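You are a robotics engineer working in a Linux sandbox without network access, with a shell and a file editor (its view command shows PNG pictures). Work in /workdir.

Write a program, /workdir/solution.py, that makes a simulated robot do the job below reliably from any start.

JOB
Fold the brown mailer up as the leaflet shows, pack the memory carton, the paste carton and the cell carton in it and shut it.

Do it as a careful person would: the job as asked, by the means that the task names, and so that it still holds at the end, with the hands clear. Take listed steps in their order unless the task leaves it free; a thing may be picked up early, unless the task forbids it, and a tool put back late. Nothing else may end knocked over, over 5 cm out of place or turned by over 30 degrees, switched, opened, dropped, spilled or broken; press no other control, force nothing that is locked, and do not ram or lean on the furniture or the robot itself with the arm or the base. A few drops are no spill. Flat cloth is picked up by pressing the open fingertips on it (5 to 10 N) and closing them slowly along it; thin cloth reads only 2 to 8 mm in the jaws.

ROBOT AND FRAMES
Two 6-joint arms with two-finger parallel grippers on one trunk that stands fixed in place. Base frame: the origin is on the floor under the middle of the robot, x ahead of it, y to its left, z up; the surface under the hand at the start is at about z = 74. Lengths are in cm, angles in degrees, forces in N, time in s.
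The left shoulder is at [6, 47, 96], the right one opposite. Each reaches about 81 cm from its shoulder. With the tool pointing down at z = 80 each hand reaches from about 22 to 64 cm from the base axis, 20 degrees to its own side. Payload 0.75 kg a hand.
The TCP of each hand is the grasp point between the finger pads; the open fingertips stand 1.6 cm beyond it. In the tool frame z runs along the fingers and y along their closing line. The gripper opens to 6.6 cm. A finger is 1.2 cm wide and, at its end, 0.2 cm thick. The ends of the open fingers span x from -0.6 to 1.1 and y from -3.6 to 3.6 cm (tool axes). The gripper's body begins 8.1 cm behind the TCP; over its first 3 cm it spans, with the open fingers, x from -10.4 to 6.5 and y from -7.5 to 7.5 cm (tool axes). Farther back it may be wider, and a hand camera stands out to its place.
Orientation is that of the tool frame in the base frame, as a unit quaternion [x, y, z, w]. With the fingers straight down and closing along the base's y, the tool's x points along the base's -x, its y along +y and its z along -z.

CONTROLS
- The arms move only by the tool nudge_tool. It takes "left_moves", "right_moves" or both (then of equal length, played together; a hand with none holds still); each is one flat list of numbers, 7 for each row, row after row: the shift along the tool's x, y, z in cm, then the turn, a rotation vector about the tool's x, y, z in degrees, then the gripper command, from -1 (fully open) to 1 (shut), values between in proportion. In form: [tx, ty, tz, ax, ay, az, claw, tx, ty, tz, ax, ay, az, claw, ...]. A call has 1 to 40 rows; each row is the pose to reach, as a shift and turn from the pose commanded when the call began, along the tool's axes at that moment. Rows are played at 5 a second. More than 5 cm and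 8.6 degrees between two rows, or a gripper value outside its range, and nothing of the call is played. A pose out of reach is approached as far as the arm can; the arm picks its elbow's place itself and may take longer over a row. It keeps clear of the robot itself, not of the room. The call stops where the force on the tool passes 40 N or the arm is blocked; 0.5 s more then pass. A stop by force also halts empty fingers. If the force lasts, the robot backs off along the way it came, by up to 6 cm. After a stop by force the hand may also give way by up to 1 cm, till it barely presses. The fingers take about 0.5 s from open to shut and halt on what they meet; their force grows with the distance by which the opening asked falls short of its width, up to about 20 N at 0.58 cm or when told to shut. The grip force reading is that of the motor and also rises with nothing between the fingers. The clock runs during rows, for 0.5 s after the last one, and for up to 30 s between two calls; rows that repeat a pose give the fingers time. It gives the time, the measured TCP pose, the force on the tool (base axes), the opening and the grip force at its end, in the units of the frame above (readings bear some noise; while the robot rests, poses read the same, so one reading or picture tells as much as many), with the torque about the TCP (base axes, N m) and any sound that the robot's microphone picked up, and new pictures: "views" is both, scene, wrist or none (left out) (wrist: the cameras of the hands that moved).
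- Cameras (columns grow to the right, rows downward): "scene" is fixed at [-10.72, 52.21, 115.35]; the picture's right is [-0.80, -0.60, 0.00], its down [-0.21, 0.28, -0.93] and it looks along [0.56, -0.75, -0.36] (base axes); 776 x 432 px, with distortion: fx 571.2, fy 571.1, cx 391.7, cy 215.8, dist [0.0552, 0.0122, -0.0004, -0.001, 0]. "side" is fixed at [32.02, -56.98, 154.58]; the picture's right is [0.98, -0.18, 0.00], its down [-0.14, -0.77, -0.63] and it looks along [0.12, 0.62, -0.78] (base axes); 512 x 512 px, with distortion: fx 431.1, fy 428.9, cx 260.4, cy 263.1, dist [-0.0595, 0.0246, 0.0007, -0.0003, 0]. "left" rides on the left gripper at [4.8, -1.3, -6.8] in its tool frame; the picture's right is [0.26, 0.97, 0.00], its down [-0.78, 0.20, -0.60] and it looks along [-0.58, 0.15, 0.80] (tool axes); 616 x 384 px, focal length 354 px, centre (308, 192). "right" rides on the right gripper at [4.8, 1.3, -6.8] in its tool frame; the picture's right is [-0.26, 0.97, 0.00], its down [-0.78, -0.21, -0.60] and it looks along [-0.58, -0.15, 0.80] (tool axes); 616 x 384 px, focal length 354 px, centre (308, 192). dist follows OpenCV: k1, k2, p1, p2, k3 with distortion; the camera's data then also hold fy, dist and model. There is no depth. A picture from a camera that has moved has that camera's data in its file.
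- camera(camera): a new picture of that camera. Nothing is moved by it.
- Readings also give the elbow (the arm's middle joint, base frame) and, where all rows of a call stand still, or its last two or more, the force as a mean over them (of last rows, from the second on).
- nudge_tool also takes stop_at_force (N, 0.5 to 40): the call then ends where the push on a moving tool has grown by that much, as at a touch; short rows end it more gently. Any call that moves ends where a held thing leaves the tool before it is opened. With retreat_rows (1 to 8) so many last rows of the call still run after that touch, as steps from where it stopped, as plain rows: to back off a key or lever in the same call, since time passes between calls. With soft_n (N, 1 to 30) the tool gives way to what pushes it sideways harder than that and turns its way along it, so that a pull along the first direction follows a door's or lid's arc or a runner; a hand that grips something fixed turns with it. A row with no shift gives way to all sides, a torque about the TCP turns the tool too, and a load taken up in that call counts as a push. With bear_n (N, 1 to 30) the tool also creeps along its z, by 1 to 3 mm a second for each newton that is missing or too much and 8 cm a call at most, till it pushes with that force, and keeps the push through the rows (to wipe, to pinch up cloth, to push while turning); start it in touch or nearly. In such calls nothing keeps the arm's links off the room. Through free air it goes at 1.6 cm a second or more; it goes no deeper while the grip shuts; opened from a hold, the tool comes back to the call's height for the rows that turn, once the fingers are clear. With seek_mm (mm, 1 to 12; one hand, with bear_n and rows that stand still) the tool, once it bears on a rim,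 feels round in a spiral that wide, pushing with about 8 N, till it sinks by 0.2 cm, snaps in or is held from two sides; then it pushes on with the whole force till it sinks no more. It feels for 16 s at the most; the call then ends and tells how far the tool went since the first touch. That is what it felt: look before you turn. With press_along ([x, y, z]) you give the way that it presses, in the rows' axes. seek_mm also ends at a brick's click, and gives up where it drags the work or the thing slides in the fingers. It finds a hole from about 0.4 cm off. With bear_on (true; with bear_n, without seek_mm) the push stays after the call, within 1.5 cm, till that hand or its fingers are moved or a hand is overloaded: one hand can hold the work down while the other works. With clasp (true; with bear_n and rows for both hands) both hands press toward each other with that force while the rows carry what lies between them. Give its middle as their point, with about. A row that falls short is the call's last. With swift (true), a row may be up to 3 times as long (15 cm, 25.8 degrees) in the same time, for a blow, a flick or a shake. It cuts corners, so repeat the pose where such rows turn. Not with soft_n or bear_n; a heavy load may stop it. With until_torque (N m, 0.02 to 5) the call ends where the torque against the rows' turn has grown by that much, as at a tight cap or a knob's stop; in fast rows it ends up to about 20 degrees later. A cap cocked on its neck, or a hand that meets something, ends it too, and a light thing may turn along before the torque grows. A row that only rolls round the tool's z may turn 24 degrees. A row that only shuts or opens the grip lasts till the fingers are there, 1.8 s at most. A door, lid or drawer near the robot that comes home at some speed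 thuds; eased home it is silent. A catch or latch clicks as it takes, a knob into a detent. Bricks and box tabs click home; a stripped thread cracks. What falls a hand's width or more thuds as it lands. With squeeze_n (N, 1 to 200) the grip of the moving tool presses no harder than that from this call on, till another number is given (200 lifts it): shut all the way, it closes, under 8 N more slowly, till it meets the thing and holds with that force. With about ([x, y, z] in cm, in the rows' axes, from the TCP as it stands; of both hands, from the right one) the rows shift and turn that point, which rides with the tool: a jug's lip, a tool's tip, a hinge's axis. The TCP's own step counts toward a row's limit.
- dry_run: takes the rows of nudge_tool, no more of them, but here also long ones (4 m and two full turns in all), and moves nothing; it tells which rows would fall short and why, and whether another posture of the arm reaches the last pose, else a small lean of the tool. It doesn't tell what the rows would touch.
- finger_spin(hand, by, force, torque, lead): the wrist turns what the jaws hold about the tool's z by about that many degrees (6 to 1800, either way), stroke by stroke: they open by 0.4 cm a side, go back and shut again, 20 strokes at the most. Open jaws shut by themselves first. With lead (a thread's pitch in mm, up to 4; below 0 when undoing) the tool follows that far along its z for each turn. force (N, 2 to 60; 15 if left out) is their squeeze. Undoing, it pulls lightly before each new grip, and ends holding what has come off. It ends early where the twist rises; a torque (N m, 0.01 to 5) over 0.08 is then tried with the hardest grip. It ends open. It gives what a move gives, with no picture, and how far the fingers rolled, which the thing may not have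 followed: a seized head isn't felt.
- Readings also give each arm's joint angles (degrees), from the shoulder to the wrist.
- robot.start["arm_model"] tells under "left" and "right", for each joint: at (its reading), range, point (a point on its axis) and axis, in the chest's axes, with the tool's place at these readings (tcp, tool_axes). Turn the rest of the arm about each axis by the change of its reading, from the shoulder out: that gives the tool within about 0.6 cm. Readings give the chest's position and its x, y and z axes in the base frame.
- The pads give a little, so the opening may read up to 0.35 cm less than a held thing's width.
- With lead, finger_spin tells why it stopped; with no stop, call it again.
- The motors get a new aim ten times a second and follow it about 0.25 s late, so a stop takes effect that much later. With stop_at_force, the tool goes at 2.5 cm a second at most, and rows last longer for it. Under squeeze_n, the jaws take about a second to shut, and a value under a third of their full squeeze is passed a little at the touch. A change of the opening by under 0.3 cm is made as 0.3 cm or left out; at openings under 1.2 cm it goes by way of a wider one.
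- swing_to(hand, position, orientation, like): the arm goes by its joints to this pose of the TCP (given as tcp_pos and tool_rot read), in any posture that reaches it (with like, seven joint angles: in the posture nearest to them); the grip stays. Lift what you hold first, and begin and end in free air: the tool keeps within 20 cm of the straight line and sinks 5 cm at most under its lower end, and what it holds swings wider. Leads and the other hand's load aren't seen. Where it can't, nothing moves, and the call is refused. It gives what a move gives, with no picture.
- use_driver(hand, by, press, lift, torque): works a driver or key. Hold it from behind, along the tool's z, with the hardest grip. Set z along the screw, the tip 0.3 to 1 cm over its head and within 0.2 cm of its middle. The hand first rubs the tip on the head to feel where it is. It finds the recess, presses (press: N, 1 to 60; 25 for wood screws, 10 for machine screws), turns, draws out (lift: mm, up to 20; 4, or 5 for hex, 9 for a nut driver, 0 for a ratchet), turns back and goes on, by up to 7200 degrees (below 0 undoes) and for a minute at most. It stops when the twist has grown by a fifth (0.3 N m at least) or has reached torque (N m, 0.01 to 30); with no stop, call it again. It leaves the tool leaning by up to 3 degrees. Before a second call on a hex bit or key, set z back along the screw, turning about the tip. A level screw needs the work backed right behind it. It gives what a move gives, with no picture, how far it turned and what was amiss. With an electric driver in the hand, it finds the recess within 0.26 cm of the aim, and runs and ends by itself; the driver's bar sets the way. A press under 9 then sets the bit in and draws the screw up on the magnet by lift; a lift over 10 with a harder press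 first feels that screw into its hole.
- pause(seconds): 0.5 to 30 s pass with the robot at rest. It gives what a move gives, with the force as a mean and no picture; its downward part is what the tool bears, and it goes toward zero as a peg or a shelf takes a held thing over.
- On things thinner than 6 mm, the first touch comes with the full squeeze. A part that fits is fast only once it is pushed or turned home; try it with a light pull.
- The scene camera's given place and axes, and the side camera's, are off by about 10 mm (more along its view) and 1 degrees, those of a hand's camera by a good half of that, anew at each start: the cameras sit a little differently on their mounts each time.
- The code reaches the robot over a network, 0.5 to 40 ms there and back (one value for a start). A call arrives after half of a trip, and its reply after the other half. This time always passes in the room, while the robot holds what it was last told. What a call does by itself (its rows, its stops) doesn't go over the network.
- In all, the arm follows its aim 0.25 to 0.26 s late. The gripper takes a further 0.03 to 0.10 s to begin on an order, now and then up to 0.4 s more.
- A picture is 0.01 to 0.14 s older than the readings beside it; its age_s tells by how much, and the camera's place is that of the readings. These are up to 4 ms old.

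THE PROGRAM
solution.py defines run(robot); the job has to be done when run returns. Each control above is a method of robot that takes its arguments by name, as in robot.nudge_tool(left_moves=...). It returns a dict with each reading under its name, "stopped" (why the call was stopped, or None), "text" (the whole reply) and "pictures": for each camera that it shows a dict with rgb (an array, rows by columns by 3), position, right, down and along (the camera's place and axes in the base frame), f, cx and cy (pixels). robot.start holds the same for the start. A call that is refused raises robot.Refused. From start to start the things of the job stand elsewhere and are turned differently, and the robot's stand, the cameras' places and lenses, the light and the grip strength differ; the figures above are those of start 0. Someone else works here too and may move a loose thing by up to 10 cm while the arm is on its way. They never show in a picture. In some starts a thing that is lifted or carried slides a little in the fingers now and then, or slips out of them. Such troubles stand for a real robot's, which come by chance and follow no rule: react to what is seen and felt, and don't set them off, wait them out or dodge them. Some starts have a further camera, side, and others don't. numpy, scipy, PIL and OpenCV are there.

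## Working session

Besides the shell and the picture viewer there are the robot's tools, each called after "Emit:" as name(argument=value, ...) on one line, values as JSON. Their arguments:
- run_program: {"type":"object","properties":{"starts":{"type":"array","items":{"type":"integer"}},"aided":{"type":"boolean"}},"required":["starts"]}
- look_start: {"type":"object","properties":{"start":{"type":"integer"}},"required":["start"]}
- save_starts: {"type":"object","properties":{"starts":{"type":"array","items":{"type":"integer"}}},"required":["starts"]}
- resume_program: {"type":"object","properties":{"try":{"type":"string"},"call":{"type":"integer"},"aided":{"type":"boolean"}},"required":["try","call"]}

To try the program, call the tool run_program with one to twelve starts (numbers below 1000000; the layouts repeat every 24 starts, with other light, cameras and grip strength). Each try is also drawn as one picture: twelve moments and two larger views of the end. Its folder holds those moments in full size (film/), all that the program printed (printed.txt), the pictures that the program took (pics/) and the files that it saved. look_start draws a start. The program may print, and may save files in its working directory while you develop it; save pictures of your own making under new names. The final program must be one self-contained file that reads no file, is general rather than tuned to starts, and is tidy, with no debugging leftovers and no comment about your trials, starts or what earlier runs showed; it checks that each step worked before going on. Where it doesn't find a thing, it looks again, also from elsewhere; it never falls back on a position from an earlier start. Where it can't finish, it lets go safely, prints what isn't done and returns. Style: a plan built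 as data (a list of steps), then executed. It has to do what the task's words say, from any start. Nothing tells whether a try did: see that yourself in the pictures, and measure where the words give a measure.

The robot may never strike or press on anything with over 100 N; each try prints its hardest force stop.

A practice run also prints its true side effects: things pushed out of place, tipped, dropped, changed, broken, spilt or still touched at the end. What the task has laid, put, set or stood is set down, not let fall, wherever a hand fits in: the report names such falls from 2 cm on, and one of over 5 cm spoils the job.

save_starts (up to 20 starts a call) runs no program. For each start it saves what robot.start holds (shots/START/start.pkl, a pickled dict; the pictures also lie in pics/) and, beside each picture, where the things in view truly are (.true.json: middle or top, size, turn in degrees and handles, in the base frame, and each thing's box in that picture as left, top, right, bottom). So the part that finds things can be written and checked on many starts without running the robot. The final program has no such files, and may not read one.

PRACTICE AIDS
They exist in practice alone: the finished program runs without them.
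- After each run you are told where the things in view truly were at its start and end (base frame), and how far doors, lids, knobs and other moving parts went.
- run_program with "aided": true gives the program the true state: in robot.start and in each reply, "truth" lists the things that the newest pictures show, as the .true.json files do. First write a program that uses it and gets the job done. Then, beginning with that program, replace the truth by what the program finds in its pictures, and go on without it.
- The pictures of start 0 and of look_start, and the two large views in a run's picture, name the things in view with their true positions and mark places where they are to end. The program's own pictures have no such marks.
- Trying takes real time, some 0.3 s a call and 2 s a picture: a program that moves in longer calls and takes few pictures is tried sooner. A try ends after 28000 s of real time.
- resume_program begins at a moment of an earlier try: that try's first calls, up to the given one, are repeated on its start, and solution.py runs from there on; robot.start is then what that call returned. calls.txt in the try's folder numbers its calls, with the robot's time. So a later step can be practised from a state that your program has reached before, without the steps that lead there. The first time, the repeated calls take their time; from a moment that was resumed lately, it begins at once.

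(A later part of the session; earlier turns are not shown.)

```bash
cd /workdir; cat src/model.py src/sight.py
```

```text
# ---------------------------------------------------------------- the things
# The mailer's frame lies on the table under the middle of its floor: x points to the
# lid, y to the left. All outlines are those of the flat blank.

CARD = 0.3
WALL_X, WALL_HEIGHT, LID_LENGTH = 5.15, 6.3, 9.94
SIDE_Y, EAR_Y, WING_Y = 8.82, 8.5, 7.71
TOP_Y, INNER_Y, EDGE_Y = 15.13, 15.82, 21.8


def mirrored(half):
    return half + [(x, -y) for x, y in half[::-1]]


class Face:
    """A flat convex piece of a thing, with points spread along its edges and over it."""

    def __init__(self, outline, thickness, spacing):
        corners = np.array(outline, float)
        sides = np.roll(corners, -1, 0) - corners
        lengths = np.linalg.norm(sides, axis=1)
        normals = sides[:, ::-1] * (1, -1) / lengths[:, None]
        self.normals = normals * np.sign(((corners - corners.mean(0)) * normals).sum(1))[:, None]
        self.limits = (corners * self.normals).sum(1)
        self.thickness = thickness
        self.corners = np.c_[corners, np.full(len(corners), thickness / 2)]
        self.rim, self.outward = np.array([
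            ((*corner + side * along / length, thickness / 2), (*normal, 0))
            for corner, side, length, normal in zip(corners, sides, lengths, self.normals) if length > 0.9
            for along in np.linspace(0.3, length - 0.3, max(2, int(length / spacing)))]).swapaxes(0, 1)
        grid = corners.mean(0) + np.mgrid[-4:5, -4:5].reshape(2, -1).T * 4 * spacing
        grid = grid[self.holds(grid, -0.2)]
        self.spread = np.c_[grid, np.full(len(grid), thickness / 2)]

    def holds(self, points, margin=0.0):
        return (points[:, :2] @ self.normals.T <= self.limits + margin).all(1)


class Thing:
    """Something made of faces. `place` is x, y, turn, lift, pitch and roll."""
    halo = np.zeros((0, 3))

    def __init__(self, name, place):
        self.name = name
        self.place = np.r_[place, np.zeros(6 - len(place))].astype(float)

    @property
    def origin(self):
        return vec(self.place[0], self.place[1], TABLE + self.place[3])

    @property
    def axes(self):
        return rot_z(self.place[2]) @ rot_y(self.place[4]) @ rot_x(self.place[5])

    def point(self, *own):
        return self.origin + self.axes @ own

    def at(self, *place):
        """A likeness of the thing at another place."""
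        other = copy(self)
        Thing.__init__(other, self.name, place)
        return other

    def gather(self, kind):
        """The faces' corners, rim or spread points in the base frame."""
        return np.vstack([getattr(self.faces[name], kind) @ axes.T + shift
                          for name, (axes, shift) in self.frames().items()])

    def pierce(self, eye, points):
        """For rays from the eye through the points: how far along them (1 at the
        point) the first face lies, and that face's normal."""
        first, normal = np.full(len(points), np.inf), np.zeros((len(points), 3))
        for name, (axes, shift) in self.frames().items():
            face, start, way = self.faces[name], (eye - shift) @ axes, (points - eye) @ axes
            far = (face.thickness / 2 - start[2]) / np.where(way[:, 2] == 0, 1e-9, way[:, 2])
            hit = (far > 0) & (far < first) & face.holds(start + way * far[:, None], 0.1)
            first[hit], normal[hit] = far[hit], axes[:, 2]
        return first, normal


def panels():
    """name: (parent, a point of the crease, the way out from it, outline)."""
    table = {
        "floor": (None, (0, 0), (1, 0), mirrored([(-5.15, 8.82), (5.15, 8.82)])),
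        "front wall": ("floor", (-5.15, 0), (-1, 0), mirrored([(-11.37, 8.5), (-5.15, 8.5)])),
        "back wall": ("floor", (5.15, 0), (1, 0), mirrored([(5.15, 8.5), (11.45, 8.5)])),
        "lid": ("back wall", (11.45, 0), (1, 0), mirrored([(11.45, 7.71), (21.39, 7.71)])),
        "tuck": ("lid", (21.39, 0), (1, 0), mirrored([(21.39, 7.22), (25, 7.2), (26.42, 6.62), (27.02, 5.2)]))}
    ear = [(5.5, 8.5), (5.5, 12.6), (5.75, 13.05), (9.6, 13.05), (11.1, 10.7), (11.2, 8.5)]
    for side, s in SIDES.items():
        for name, parent, y, outline in (
                ("front ear", "front wall", EAR_Y, [(-x, y) for x, y in ear]),
                ("back ear", "back wall", EAR_Y, ear),
                ("wing", "lid", WING_Y, [(11.75, 7.71), (11.8, 8.5), (12.3, 9.7), (13.7, 11.4), (16, 13),
                                         (19, 13), (20.72, 7.71)]),
                ("outer wall", "floor", SIDE_Y, [(-5.3, 8.82), (-5.3, 15.13), (5.3, 15.13), (5.3, 8.82)]),
                ("wall top", f"{side} outer wall", TOP_Y,
                 [(-4.95, 15.13), (-4.91, 15.82), (4.91, 15.82), (4.95, 15.13)]),
                ("inner wall", f"{side} wall top", INNER_Y,
                 [(-4.91, 15.82), (-4.6, 21.8), (4.6, 21.8), (4.91, 15.82)])):
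            table[f"{side} {name}"] = (parent, (0, s * y), (0, s), [(x, s * y) for x, y in outline])
    return table


PANELS = panels()


class Mailer(Thing):
    """Where the mailer lies, and how far each crease is folded (degrees)."""
    faces = {name: Face(panel[3], CARD, 0.7) for name, panel in PANELS.items()}

    def __init__(self, place, folds=()):
        super().__init__("mailer", place)
        self.folds = {**dict.fromkeys(PANELS, 0.0), **dict(folds)}

    def at(self, *place):
        return Mailer(place, self.folds)

    def folded(self, folds):
        return Mailer(self.place, {**self.folds, **folds})

    def frames(self):
        """For each panel, axes and shift that take points of the flat blank to where it has them."""
        frames = {"floor": (self.axes, self.origin)}
        for name, (parent, crease, out, _) in PANELS.items():
            if parent:
                axes, shift = frames[parent]
                hinge = vec(*crease, CARD / 2)
                fold = rot_x(out[1] * self.folds[name]) if out[1] else rot_y(-out[0] * self.folds[name])
                frames[name] = axes @ fold, shift + axes @ (hinge - fold @ hinge)
        return frames


# ---------------------------------------------------------------- the cartons

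CARTONS = {"memory": vec(8.2, 4.2, 1.6), "paste": vec(9.0, 2.6, 1.8), "cell": vec(5.2, 3.6, 1.6)}


class Carton(Thing):
    """A small box; its frame lies under its middle, with x along its length."""

    def __init__(self, name, place, size=None):
        super().__init__(name, place)
        self.size = CARTONS[name] if size is None else size
        self.faces, self.sides = {}, {}
        self.halo = np.array([(self.size / 2 + (2, 2, 0)) * (i, j, 1) for i, j in product((-1, 0, 1), repeat=2) if i or j])
        for k, sign in product(range(3), (1, -1)):
            axes = np.roll(np.eye(3), 2 - k, 1) * (1, sign, sign)
            a, b, depth = np.abs(self.size @ axes) / 2
            self.faces[k, sign] = Face(mirrored([(-a, b), (a, b)]), 0, 0.35)
            self.sides[k, sign] = axes, axes[:, 2] * depth + vec(0, 0, self.size[2] / 2)

    def frames(self):
        own, origin = self.axes, self.origin
        return {name: (own @ axes, origin + own @ shift) for name, (axes, shift) in self.sides.items()}


# ---------------------------------------------------------------- seeing

# How much a pixel is like a thing, from log(red / green) and log(green / blue):
# the least of some linear measures, about 0 on the table and 1 on the thing.
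TINTS = {"mailer": ((2.2, 2.2, -0.3), (3.3, -3.3, 2.2)),
         "memory": ((-2.6, 0, -0.1), (0, 3.3, 0.2)),
         "paste": ((0, -2.6, 0), (-3.3, 0, 0.2)),
         "cell": ((-2.6, 2.6, -0.7), (4, 0, 0.8))}

# In the tool's axes: a finger's edges (y from its pad) and the gripper's boxes.
FINGER_EDGES = np.array([((0.8, 0.26, 1.6), (1.59, 1.74, -2.09)),
                         ((-0.17, 0, 1.6), (-1.49, 0.36, -2.09)),
                         ((-0.17, 0, 1.6), (0.8, 0, 1.6))])
FINGER_HULL = np.array([*product((-0.3, 0.9), (-0.1, 0.4), (1.7,)), *product((-2.9, 2.5), (0, 3.2), (-5.5, -8))])
GRIPPER_BOXES = [np.array(list(product(*box))) for box in (
    ((-3.5, 3.5), (-8, 8), (-8, -11)), ((-4, 4), (-4, 4), (-8, -22)),
    ((3, 7), (-4, 4), (-6.5, -10.5)), ((-12, -3), (-3.5, 3.5), (-10, -15)))]
CUBE = np.array(list(product((-1, 1), repeat=3)))


class View:
    """One picture. `mount` turns (degrees) and shifts the camera in its own axes,
    from where the robot believes it to where it is."""

    def __init__(self, name, picture, body, mount):
        self.picture, self.mount, self.arm = picture, mount, body.arms.get(name)
        self.given = camera_pose(picture)
        self.focal = vec(picture["f"], picture.get("fy", picture["f"]))
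        self.centre = vec(picture["cx"], picture["cy"])
        self.bulge = picture.get("dist", (0, 0))[:2]
        if self.arm:
            tool = self.given[1] @ self.arm.lens[1].T
            self.read = self.arm.read = self.given[0] - tool @ self.arm.lens[0], tool
            self.width = self.arm.width
        self.pixels = cv2.GaussianBlur(picture["rgb"], (0, 0), 0.7)
        self.postures = [(arm, arm.read, arm.width) for arm in body.arms.values()]
        self.masked = self.robot_mask()

    def pose(self):
        eye, axes = self.given
        if self.arm:
            tcp, tool = self.arm.true_pose(self.read)
            carry = tool @ self.read[1].T
            eye, axes = tcp + carry @ (eye - self.read[0]), carry @ axes
        return eye + axes @ self.mount[3:], axes @ rot(self.mount[:3])

    def project(self, points, pose=None):
        eye, axes = pose or self.pose()
        local = (points - eye) @ axes
        flat = local[..., :2] / np.maximum(local[..., 2:], 0.5)
        square = np.minimum((flat ** 2).sum(-1, keepdims=True), 1.5)
        return flat * (1 + square * (self.bulge[0] + square * self.bulge[1])) * self.focal + self.centre

    def robot_mask(self):
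        """Where the robot itself is in the picture."""
        mask, pose = np.zeros(self.pixels.shape[:2], np.uint8), self.pose()
        for arm, read, width in self.postures:
            tcp, axes = arm.true_pose(read)
            parts = [FINGER_HULL * (1, s, 1) + (0, s * width / 2, 0) for s in (1, -1)]
            parts = [tcp + part @ axes.T for part in parts + GRIPPER_BOXES * (arm is not self.arm)]
            if arm is not self.arm:
                joints = forward(arm.side, inverse(arm.side, *read), jacobian=True)[1]
                parts += [np.vstack([joints[k] + 4 * CUBE, joints[k + 1] + 4 * CUBE]) for k in (1, 2)]
            for part in parts:
                if ((part - pose[0]) @ pose[1][:, 2]).max() > 1:
                    hull = cv2.convexHull(self.project(part, pose).clip(-2e4, 2e4).astype(np.int32))
                    cv2.fillConvexPoly(mask, hull, 1)
        return cv2.dilate(mask, np.ones((7, 7))) > 0

    def colours(self):
        """Logarithms of the brightness, of red / green and of green / blue."""
        red, green, blue = np.log(self.pixels.astype(np.float32) + 10).transpose(2, 0, 1)
        return (red + green + blue) / 3, red - green, green - blue

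    def layer(self, name):
        """The likeness to a thing, or "light"; not a number where the robot is."""
        light, a, b = self.colours()
        if name != "light":
            light = np.minimum(*(i * a + j * b + k for i, j, k in TINTS[name])).clip(-0.3, 1.5)
        return np.where(self.masked, np.nan, light)


def read_off(layer, pixels, order=1):
    return map_coordinates(layer, [pixels[..., 1], pixels[..., 0]], order=order, cval=np.nan)


def find_steps(layer, pixels, normals, reach, signed=True):
    """Looks along each normal, `reach` pixels either way, for the layer's best step
    down. Gives its place along the normal, and its height (nan where unseen)."""
    stride = np.maximum(reach / 12, 0.5)
    line = pixels[:, None] + normals[:, None] * (np.arange(-15, 16) * stride[:, None])[..., None]
    values = read_off(layer, line)
    steps, places = values[:, :-6] - values[:, 6:], np.arange(-12, 13)
    unseen = np.isnan(steps[:, 10:15]).any(1)
    steps = np.nan_to_num(steps if signed else np.abs(steps))
    best = np.argmax(steps * np.exp(-(places * stride[:, None] / reach[:, None]) ** 2), 1)
    height = steps[np.arange(len(best)), best]
    weight = (steps - 0.6 * height[:, None]).clip(0) * (np.abs(places - places[best, None]) < 6)
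    return (weight * places).sum(1) / (weight.sum(1) + 1e-9) * stride, np.where(unseen, np.nan, height)


class Sighting:
    """The edges of a thing in one view; `others` are things that may hide it."""
    doubt = 0.2

    def __init__(self, view, thing, others=()):
        self.view, self.thing, self.others = view, thing, others
        self.tint, self.light = view.layer(thing.name), view.layer("light")
        self.depends = [thing.place, getattr(thing, "folds", None), view.mount]
        self.depends += [view.arm.offset, view.arm.shift] if view.arm else []

    def points(self):
        return self.thing.gather("rim")[self.chosen] + self.margin

    def predict(self):
        """Picks the rim points that are in sight, and the way across the edge at each."""
        thing, eye = self.thing, self.view.pose()[0]
        frames = thing.frames()
        points = thing.gather("rim")
        names = np.repeat(np.arange(len(frames)), [len(thing.faces[name].rim) for name in frames])
        normal = np.array([axes[:, 2] for axes, _ in frames.values()])[names]
        outward = np.vstack([thing.faces[name].outward @ axes.T for name, (axes, _) in frames.items()])
        far = np.linalg.norm(points - eye, axis=1)
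        across = np.cross(np.cross(normal, outward), points - eye)
        across *= (np.sign((across * outward).sum(1)) / (np.linalg.norm(across, axis=1) + 1e-9))[:, None]
        front = np.min([other.pierce(eye, points)[0] for other in (thing, *self.others)], 0)
        behind, its_normal = thing.pierce(eye, points + 0.45 * across)
        outer = np.isinf(behind)
        unlike = (np.abs((normal * its_normal).sum(1)) < 0.85) | ((behind - 1) * far > 2.5)
        chosen = ((front - 1) * far > -0.3) & (outer | unlike & isinstance(thing, Mailer))
        away = ((points - eye) * outward).sum(1) > 0
        lift = np.sign((normal * across).sum(1)) * away * CARD / 2 * isinstance(thing, Mailer)
        self.chosen, self.margin = chosen, (normal * lift[:, None])[chosen]
        self.across, self.outer, self.face = across[chosen], outer[chosen], names[chosen]

    def steps(self, reach):
        place, height = find_steps(self.tint, self.pixels, self.normals, reach)
        inner, rise = find_steps(self.light, self.pixels, self.normals, reach, signed=False)
        return np.where(self.outer, place, inner), np.where(self.outer, height / 0.3, rise / 0.12)

    def match(self, reach):
        """Finds each edge within `reach` cm of where it is expected."""
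        self.predict()
        points, pose = self.points(), self.view.pose()
        self.pixels = self.view.project(points, pose)
        slope = (self.view.project(points + 0.05 * self.across, pose) - self.pixels) / 0.05
        self.scale = np.linalg.norm(slope, axis=1).clip(0.1)
        self.normals = slope / self.scale[:, None]
        self.place, self.strength = self.steps(np.maximum(reach * self.scale, 2.5))
        self.strength[(points - pose[0]) @ pose[1][:, 2] < 3] = np.nan
        self.found = self.strength > 1
        self.target = (self.pixels * self.normals).sum(1) + self.place
        self.noise = np.hypot(1.2, self.doubt * self.scale) * np.where(self.outer, 1, 2)
        self.slack = np.maximum(0.6, reach * self.scale / self.noise / 3)[self.found]

    def misses(self):
        miss = (self.view.project(self.points()) * self.normals).sum(1) - self.target
        return (miss / self.noise)[self.found]

    def votes(self):
        """For each edge point in sight, from 1 where the picture has it to -1 where not."""
        self.match(2 * self.doubt)
        near = np.exp(-(self.place / np.hypot(2, 1.5 * self.doubt * self.scale)) ** 2)
        return np.nan_to_num(self.strength.clip(0, 2) * near - 1) * np.where(self.outer, 1, 0.5)


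class FingerSighting(Sighting):
    """A hand's own fingers in its camera: they tell how the camera sits."""
    doubt = 0.0

    def __init__(self, view):
        self.view, self.depends = view, [view.mount]
        self.light = -view.colours()[0]
        rim, way = [], []
        for s, (a, b) in product((1, -1), FINGER_EDGES):
            along = np.linspace(0.1, 0.9, int(2 + 4 * np.linalg.norm(b - a)))[:, None]
            rim.append((a + (b - a) * along + (0, view.width / 2, 0)) * (1, s, 1))
            way.append(np.tile((b - a) * (1, s, 1), (len(along), 1)))
        self.rim, self.way = np.vstack(rim), np.vstack(way)
        self.middle = np.sign(self.rim * (0, 1, 0)) * (view.width / 2 + 0.3) + (0.25, 0, -0.5)
        self.outer = np.ones(len(self.rim), bool)

    def points(self):
        tcp, axes = self.view.arm.true_pose(self.view.read)
        return tcp + self.rim @ axes.T

    def predict(self):
        axes = self.view.arm.true_pose(self.view.read)[1]
        across = np.cross(self.way @ axes.T, self.points() - self.view.pose()[0])
        sign = np.sign((across * ((self.rim - self.middle) @ axes.T)).sum(1))
        self.across = across * (sign / np.linalg.norm(across, axis=1))[:, None]

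    def steps(self, reach):
        place, height = find_steps(self.light, self.pixels, self.normals, reach)
        return place, height / 0.2


def unknown(values, spreads, keys=None, expected=None):
    """Names entries of an array or dict as open to fitting, within about `spreads`."""
    keys = range(len(spreads)) if keys is None else keys
    return [(values, key, values[key] if expected is None else expected, spread)
            for key, spread in zip(keys, spreads)]


def adjust(sightings, unknowns, reaches):
    """Changes the unknowns, in place, till the edges lie where the pictures have
    them. Gives how uncertain each one remains."""
    firm = np.array([spread for *_, spread in unknowns], float) ** -2
    for reach in reaches:
        for sighting in sightings:
            sighting.match(reach)
        for _ in range(2):
            curvature = np.diag(firm)
            slope = firm * [values[key] - expected for values, key, expected, _ in unknowns]
            for sighting in sightings:
                misses = sighting.misses()
                rates = np.zeros((len(unknowns), len(misses)))
                for rate, (values, key, *_) in zip(rates, unknowns):
                    if len(misses) and any(values is used for used in sighting.depends):
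                        values[key] += 0.01
                        rate[:] = (sighting.misses() - misses) / 0.01
                        values[key] -= 0.01
                weighted = rates / (sighting.slack / 0.6) ** 2 / (1 + (misses / sighting.slack) ** 2)
                curvature += weighted @ rates.T
                slope += weighted @ misses
            for (values, key, *_), change in zip(unknowns, np.linalg.solve(curvature, slope)):
                values[key] -= change
    return np.sqrt(np.diag(np.linalg.inv(curvature)))


def agreement(sightings):
    return sum(sighting.votes().sum() for sighting in sightings)


def share(sightings):
    """Which part of the outline that should be in sight is there in the pictures."""
    votes = np.concatenate([sighting.votes()[sighting.outer & np.isfinite(sighting.strength)]
                            for sighting in sightings])
    return (np.sum(votes > -0.3) + 2) / (len(votes) + 6)


def adjust_from(starts, sightings, unknowns, reaches):
    """Adjusts from each of several starts, given as changes of the first unknowns,
    and keeps what agrees best with the pictures."""
    def put(numbers):
        for (values, key, *_), number in zip(unknowns, numbers):
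            values[key] = number

    first, results = vec(*(values[key] for values, key, *_ in unknowns)), []
    for start in starts:
        put(first + np.pad(start, (0, len(first) - len(start))))
        adjust(sightings, unknowns, reaches)
        results.append((agreement(sightings), [values[key] for values, key, *_ in unknowns]))
    put(max(results)[1])


def search(thing, views, xs, ys, turns):
    """Puts the thing at the place, among those given, where the pictures show most
    of its colour on it and least around it. Gives that place's score."""
    grid = np.stack(np.meshgrid(xs, ys, thing.origin[2], indexing="ij"), -1)
    inside = (thing.gather("spread") - thing.origin) @ rot_z(thing.place[2])
    scores = np.zeros((len(turns), len(xs), len(ys)))
    for view in views:
        tint, pose = (view.layer(thing.name) / 0.8).clip(0, 1), view.pose()
        for score, turn in zip(scores, turns):
            on, off = (np.nan_to_num(read_off(tint, view.project(grid + points @ rot_z(turn).T, pose), 0) - even)
                       .sum(2) / max(len(points), 1) for points, even in ((inside, 0.5), (thing.halo, 0)))
            score += (on - off + cv2.dilate(on - off, np.ones((3, 3)))) / 2
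    turn, i, j = np.unravel_index(scores.argmax(), scores.shape)
    thing.place[:] = xs[i], ys[j], turns[turn], 0, 0, 0
    return scores
```

```bash
cd /workdir; cat src/bench.py src/layout.py
```

```text
# ---------------------------------------------------------------- the bench

# Where the mailer's floor lies best for both arms.
WORK = vec(42, -10, 0)

# Poses of a left hand about that place: its tip and its aim.
SURVEY = (((-2, 23, 24), (0, 5, 180)), ((-5, 25, 24), (180, 20, 180)), ((-2, 17, 15), (-90, 28, 180)),
          ((-4, 15, 14), (-100, 36, 150)), ((-2, 21, 19), (-90, 10, 90)), ((4, 21, 22), (-80, 25, 25)))
STAND_BY = ((-4, 21, 18), (-95, 27, 140))


def frame_at(place, side):
    """Axes on the table, mirrored so that y points to that hand's side."""
    return Frame(vec(*place[:2], TABLE), rot_z(place[2]) * (1, SIDES[side], 1))


def stand_by_pose(side):
    """Where a hand is out of the way and sees its side of the mailer."""
    tip, angles = STAND_BY
    return frame_at(WORK, side)(tip, aim(*angles), OPEN)


def near(place, goal, slack=1.0):
    return np.hypot(*place[:2] - goal[:2]) < 1.3 * slack and abs(wrap(place[2] - goal[2])) < 4 * slack


class Bench:
    """What is known of the things on the table, and the means to look at them."""

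    def __init__(self, robot):
        self.body = Body(robot)
        self.mounts = {name: np.zeros(6) for name in robot.start["pictures"]}
        self.mailer = Mailer(WORK)
        self.cartons = {name: Carton(name, WORK) for name in CARTONS}
        self.table = self.tables = self.flat_place = self.box_place = self.holder = None
        self.gauges, self.blanks = [], []
        self.locked, self.packed = set(), set()

    @property
    def folds(self):
        return self.mailer.folds

    def view(self, name):
        reply = self.body.robot.camera(camera=name)
        return View(name, reply["pictures"][name], self.body, self.mounts[name])

    def stand_by(self, *sides):
        self.body.swing(dwell=3, **{side: stand_by_pose(side) for side in sides})

    def step_aside(self, side):
        """Leaves the whole table to the other hand."""
        self.body.swing(**{side: frame_at((0, 0, 0), side)((36, 40, 24), aim(-90, 15, 140), OPEN)})

    def survey(self):
        """Pictures of the table from the fixed cameras and from several places with each hand."""
        views = []
        for tip, angles in SURVEY:
            self.body.swing(dwell=3, **{side: frame_at(WORK, side)(tip, aim(*angles), OPEN) for side in SIDES})
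            views += [self.view(name) for name in (SIDES if views else self.mounts)]
        self.stand_by(*SIDES)
        return views + [self.view(side) for side in SIDES]

    def find_mounts(self, views):
        """Learns from the fingers in the pictures how each hand's camera sits."""
        self.gauges, self.blanks = [], []
        for side in SIDES:
            fingers = [FingerSighting(view) for view in views if view.arm is self.body[side]][1:4]
            unknowns = unknown(self.mounts[side], (0.5, 0.5, 0.8, 0.5, 0.5, 0.5), (3, 4, 5, 0, 1, 2), 0)
            adjust_from(0.6 * CUBE, fingers, unknowns, (1, 1, 0.6, 0.4, 0.25, 0.15, 0.1, 0.1))
            self.gauges += fingers
        for view in views:
            view.masked = view.robot_mask()

    def calibrate(self, views, reaches):
        """Fits the arms' and cameras' errors to pictures of the flat blank. True if all then agree."""
        blanks = self.blanks + [self.mailer.at(*self.mailer.place[:3])]
        sightings = [Sighting(view, blanks[-1], self.cartons.values()) for view in views]
        unknowns = [entry for blank in blanks for entry in unknown(blank.place, (9, 9, 20))]
        for name, mount in self.mounts.items():
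            unknowns += unknown(mount, (0.5,) * 5 + (0.8,) if name in SIDES else (1,) * 5 + (1.5,), expected=0)
        for arm in self.body.arms.values():
            unknowns += unknown(arm.offset, (0.7, 0.7, 0.7, 3, 3, 3), expected=0)
            unknowns += unknown(arm.shift, (0.7, 0.7, 0.2), expected=0)
        adjust(self.gauges + sightings, unknowns, reaches)
        for arm in self.body.arms.values():
            arm.goal = arm.now()
        self.mailer.place[:] = blanks[-1].place
        sound = sum(share([sighting]) < 0.5 for sighting in sightings) < 3
        if sound:
            self.gauges, self.blanks = self.gauges + sightings, blanks
        return sound

    def find_carton(self, name, views, centre=WORK, span=50):
        """Seeks a carton within `span` of a place. True if its edges are there."""
        carton, steps = self.cartons[name], np.arange(-span, span, 1.5)
        xs, ys = centre[0] + steps, centre[1] + steps
        search(carton, views, xs[(xs > 18) & (xs < 80)], ys, np.arange(0, 180, 22.5))
        return self.fit_carton(name, views, (0, 45, 90, 135))

    def fit_carton(self, name, views, turns=(0,), spreads=(40, 3, 3), reaches=(2, 1.5, 1, 0.7, 0.5, 0.3)):
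        carton = self.cartons[name]
        others = [self.mailer] + [other for other in self.cartons.values() if other is not carton]
        sightings = [Sighting(view, carton, others) for view in views]
        adjust_from(np.c_[list(turns)], sightings, unknown(carton.place, spreads, (2, 0, 1, 3, 4, 5)), reaches)
        return share(sightings) > 0.5

    def look_at_carton(self, name, side):
        """Brings a carton's place up to date, and looks about for it where it has gone."""
        before, views = self.cartons[name].place.copy(), [self.view(side)]
        if self.fit_carton(name, views):
            return
        views += [self.view(camera) for camera in self.mounts if camera != side]
        if not (self.find_carton(name, views, before, 15) or self.find_carton(name, self.survey())):
            self.cartons[name].place[:] = before
            raise Failed(f"the {name} carton isn't in sight")

    def look_at_load(self, name, side):
        """Sees how a carton sits in the fingers."""
        if not self.fit_carton(name, [self.view(side)], spreads=(3, 1, 1, 0.7, 8, 2)):
            raise Failed(f"the {name} carton doesn't sit well in the fingers")

    def inspect(self, expected=(), cameras=None):
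        """Brings the mailer's place and folds up to date. The creases that have been
        worked are given with what is expected of them; they may lie anywhere."""
        self.folds.update(expected)
        self.track([self.view(name) for name in cameras or self.mounts], list(expected))

    def confirm(self, *sides):
        """A last look before a hand touches the mailer."""
        before = self.mailer.place.copy()
        self.inspect(cameras=(*sides, "scene"))
        if not near(self.mailer.place, before):
            raise Failed("the mailer has been moved")

    def track(self, views, creases):
        sightings = [Sighting(view, self.mailer, self.cartons.values()) for view in views]
        adjust(sightings, unknown(self.mailer.place, (3, 3, 10)), (3, 2, 1.5, 1, 0.6, 0.4))
        if share(sightings) < 0.5:
            raise Failed("the mailer isn't where it should be")


# ---------------------------------------------------------------- room on the table
# Maps are arrays over CELLS, the table's plane in steps of GRAIN.

GRAIN = 0.5
CELLS = np.stack(np.meshgrid(np.arange(8, 92, GRAIN), np.arange(-72, 44, GRAIN), TABLE, indexing="ij"), -1)[:, :, 0]

# Half the size of the strips about the mailer's floor in which the hands come down low.
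HANDS_ROOM = np.array([(10, 28, 0), (13.5, 9, 0)])

# The fingers as three boxes in the tool's axes: half their width, their thickness, where they begin, their length.
FINGER_TIERS = ((1, 0.9, 0, 1.6), (1.7, 1.9, -2.5, 2.5), (3, 2.8, -8, 5.5))


def grown(area, margin):
    return cv2.distanceTransform((~area).astype(np.uint8), cv2.DIST_L2, 5) * GRAIN <= margin


def covered(*outlines):
    """The cells within any of these convex outlines."""
    area = np.zeros(CELLS.shape[:2], np.uint8)
    for outline in outlines:
        corners = np.rint((outline - CELLS[0, 0])[:, 1::-1] / GRAIN).astype(np.int32)
        cv2.fillConvexPoly(area, cv2.convexHull(corners), 1)
    return area > 0


def footprint(thing):
    return covered(*(thing.faces[name].corners @ axes.T + shift for name, (axes, shift) in thing.frames().items()))


def even_cells(views, seeds, taken, tops):
    """Where most pictures show the colour that they have at the seeds, and no edge."""
    even, total = np.zeros((2, *seeds.shape))
    for view in views:
        (eye, axes), pixels = view.pose(), view.project(CELLS)
        layers = np.array([read_off(cv2.GaussianBlur(layer, (0, 0), 1.2), pixels) for layer in view.colours()])
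        hidden = covered(*(eye + (top - eye) * (TABLE - eye[2]) / (top[:, 2:] - eye[2]) for top in tops))
        seen = np.isfinite(read_off(view.layer("light"), pixels)) & ((CELLS - eye) @ axes[:, 2] > 3)
        seen &= ~grown(taken | hidden, 1.8)
        if (seen & seeds).sum() > 60:
            layers = (layers - np.median(layers[:, seen & seeds], 1)[:, None, None]) * vec(1, 2, 2)[:, None, None]
            edge = np.linalg.norm(np.hypot(*np.gradient(layers, axis=(1, 2))), axis=0) > 0.035
            alike = (np.abs(layers[0]) < 0.5) & (np.hypot(*layers[1:]) < 0.16) & ~grown(edge, 0.5)
            weight = seen * (eye[2] - TABLE) / np.linalg.norm(CELLS - eye, axis=2) ** 3
            even, total = even + weight * alike, total + weight
    return ~grown(even <= 0.7 * total, 0.5)


def joined(area, seeds):
    """The pieces of an area that hold some of the seeds."""
    pieces = cv2.connectedComponents(area.astype(np.uint8), connectivity=4)[1]
    return area & (np.bincount(pieces[seeds], minlength=pieces.max() + 1) > 12)[pieces]


def bare_tables(views, mailer, cartons):
    """The free top of the table that the things lie on, and that of the table next to it."""
    tops = [carton.gather("corners") for carton in cartons]
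    taken, x, y = footprint(mailer) | covered(*tops), CELLS[..., 0], CELLS[..., 1]
    among = covered(np.vstack([*tops, mailer.origin]))
    seeds = grown(among, 2) | grown(taken, 5) & (x > mailer.origin[0]) & (y > mailer.origin[1] - 10)
    even = even_cells(views, seeds, taken, tops)
    known = CELLS[joined(even, seeds) | among]
    low, high = known.min(0) - 1, known.max(0) + 1
    within = ((CELLS >= low) & (CELLS <= high)).all(2)
    table = (grown(joined(even, grown(taken, 5)), 1.2) | grown(taken, 3)) & within
    seeds = (np.abs(y - low[1] + 3.5) < 1.2) & (x > low[0] + 8)
    beside = joined(even_cells(views, seeds, taken, tops), seeds) & (x > low[0] + 2) & (y < low[1])
    return table, ~grown(~grown(table | grown(beside, 1.2), 2.5), 2.5)


def within_reach(side, radius):
    return np.linalg.norm((CELLS - shoulder(side))[..., :2], axis=2) < radius


def look_up(area, points):
    index = np.rint((points[..., :2] - CELLS[0, 0, :2]) / GRAIN).astype(int).clip(0, np.array(area.shape) - 1)
    return area[index[..., 0], index[..., 1]]


def laid_out(points, places):
    """Points of a thing's own frame, for each of many places (x, y, turn) of the thing."""
    c, s = cos(places[..., 2:3]), sin(places[..., 2:3])
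    return np.stack([places[..., :1] + c * points[:, 0] - s * points[:, 1],
                     places[..., 1:2] + s * points[:, 0] + c * points[:, 1]], -1)


def outline(thing):
    return thing.at(0, 0, 0).gather("corners")


def hindrance(bench, *things):
    """How deep each cell lies in something that the blank must not run into.
    Over the table's near edge and over its left one it may hang."""
    cells = CELLS[bench.table]
    beside = (CELLS[..., 0] < cells[:, 0].min() + 4) | (CELLS[..., 1] > cells[:, 1].max() - 4)
    free = (bench.tables | beside | grown(footprint(bench.blanks[0]), 1.5)) & (CELLS[..., 0] > 13)
    for thing in things:
        free &= ~footprint(thing)
    return cv2.distanceTransform(grown(~free, 1.2).astype(np.uint8), cv2.DIST_L2, 5) * GRAIN


def work_places(bench):
    """Where to start folding and where to go on once the lid stands: as near to
    the best place as there is room for the blank and the hands."""
    depth, sides = hindrance(bench), HANDS_ROOM[0] * CUBE
    places = WORK + np.array(list(product(np.arange(-8.5, 0.1, 0.5), range(-5, 4), [0])))
    cost = 0.05 * np.linalg.norm(places - WORK, axis=1) + 0.3 * look_up(depth, laid_out(sides, places)).max(1)
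    cost += look_up(depth, laid_out(outline(bench.mailer), places)).max(1)
    cost += (CELLS[bench.table][:, 0].min() + 9.5 - places[:, 0]).clip(0)
    flat = places[np.argmin(cost)]
    return flat, np.maximum(flat, WORK)


def steering_poses(side, start, end, both, lean):
    """Fingertips that rest on the blank and go with it from one place to another."""
    spot = vec(1.5, 0, 0) + rot_z(-(start[2] + end[2]) / 2)[:, 1] * 11 * SIDES[side] if both else vec(4, 0, 0)
    tips = laid_out(spot[None], np.linspace(start, end, 6))[:, 0]
    return [Hand(vec(*tip, TABLE + 0.35), aim(-75 * SIDES[side], lean, 180)) for tip in tips]


def next_stage(bench, start, goal, depth):
    """A short move of the blank toward its goal that runs into nothing and that
    the hands can make. Turning it takes both hands; shifting it, one."""
    way = vec(*goal[:2] - start[:2], wrap(goal[2] - start[2]))
    shifts = [way[:2] * 15 / max(15, np.linalg.norm(way[:2])), *product(np.arange(-12, 13, 2), repeat=2)]
    moves = np.array([(*shift, way[2].clip(-limit, limit)) for shift in shifts for limit in (0, 15, 30, 50)])
    passed = start + moves * np.linspace(0.2, 1, 5)[:, None, None]
    cost = np.hypot(*(way - moves)[:, :2].T) + 0.4 * np.abs(way - moves)[:, 2]
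    corners = outline(bench.mailer)
    cost += 8 * (look_up(depth, laid_out(corners, passed)).max(2)
                 - look_up(depth, laid_out(corners, goal)).max() - 0.5).clip(0).mean(0)
    for move in moves[np.argsort(cost, kind="stable")]:
        for sides in (SIDES, ["right"], ["left"])[:1 if move[2] else 3]:
            poses = {side: partial(steering_poses, side, start, start + move, len(sides) > 1) for side in sides}
            try:
                return start + move, {side: poses[side](*bench.body.choose(side, poses[side], (33, 45)))
                                      for side in sides}
            except Unreachable:
                continue
    raise Failed("the blank is out of reach")


def work_area(bench):
    """The cells that the blank passes over on its way and that the hands need for folding it."""
    route, depth = [bench.mailer.place[:3]], hindrance(bench)
    while len(route) < 9 and not near(route[-1], bench.flat_place):
        route.append(next_stage(bench, route[-1], bench.flat_place, depth)[0])
    places = [place for a, b in zip(route, route[1:] + [bench.flat_place])
              for place in np.linspace(a, b - (0, 0, b[2] - a[2] - wrap(b[2] - a[2])), 8)]
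    blank = grown(np.any([footprint(bench.mailer.at(*place)) for place in places], 0), 1.5)
    return blank | covered(*(np.vstack([place + CUBE * size for place in (bench.flat_place, bench.box_place)])
                             for size in HANDS_ROOM))


def free_places(carton, area, turns):
    """Places at which the carton lies wholly within the area."""
    places = np.array([(*cell[:2], turn) for cell in CELLS[::3, ::3][area[::3, ::3]] for turn in turns]).reshape(-1, 3)
    return places[look_up(area, laid_out(carton.at(0, 0, 0).gather("rim")[::4], places)).all(1)]


def clearance(hands, points, load=0.0):
    """How far the hand, with a flat load of this length in its jaws, stays from the points."""
    least = np.inf
    for hand in hands:
        fingers = [vec(x, hand.width / 2 + y, 1) * ((-1, -1, z), (1, 1, z + length)) for x, y, z, length in FINGER_TIERS]
        boxes = np.array(fingers + [box[[0, -1]] for box in GRIPPER_BOXES])
        local, off = (points - hand.tcp) @ hand.axes, points - hand.tip
        gaps = np.linalg.norm(local - local.clip(boxes.min(1)[:, None], boxes.max(1)[:, None]), axis=2).min(0)
        if load:
            gaps = np.minimum(gaps, np.maximum(np.hypot(*off[:, :2].T) - load / 2 - 0.5, np.abs(off[:, 2] - 0.55) - 0.9))
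        least = min(least, gaps.min(initial=np.inf))
    return least
```

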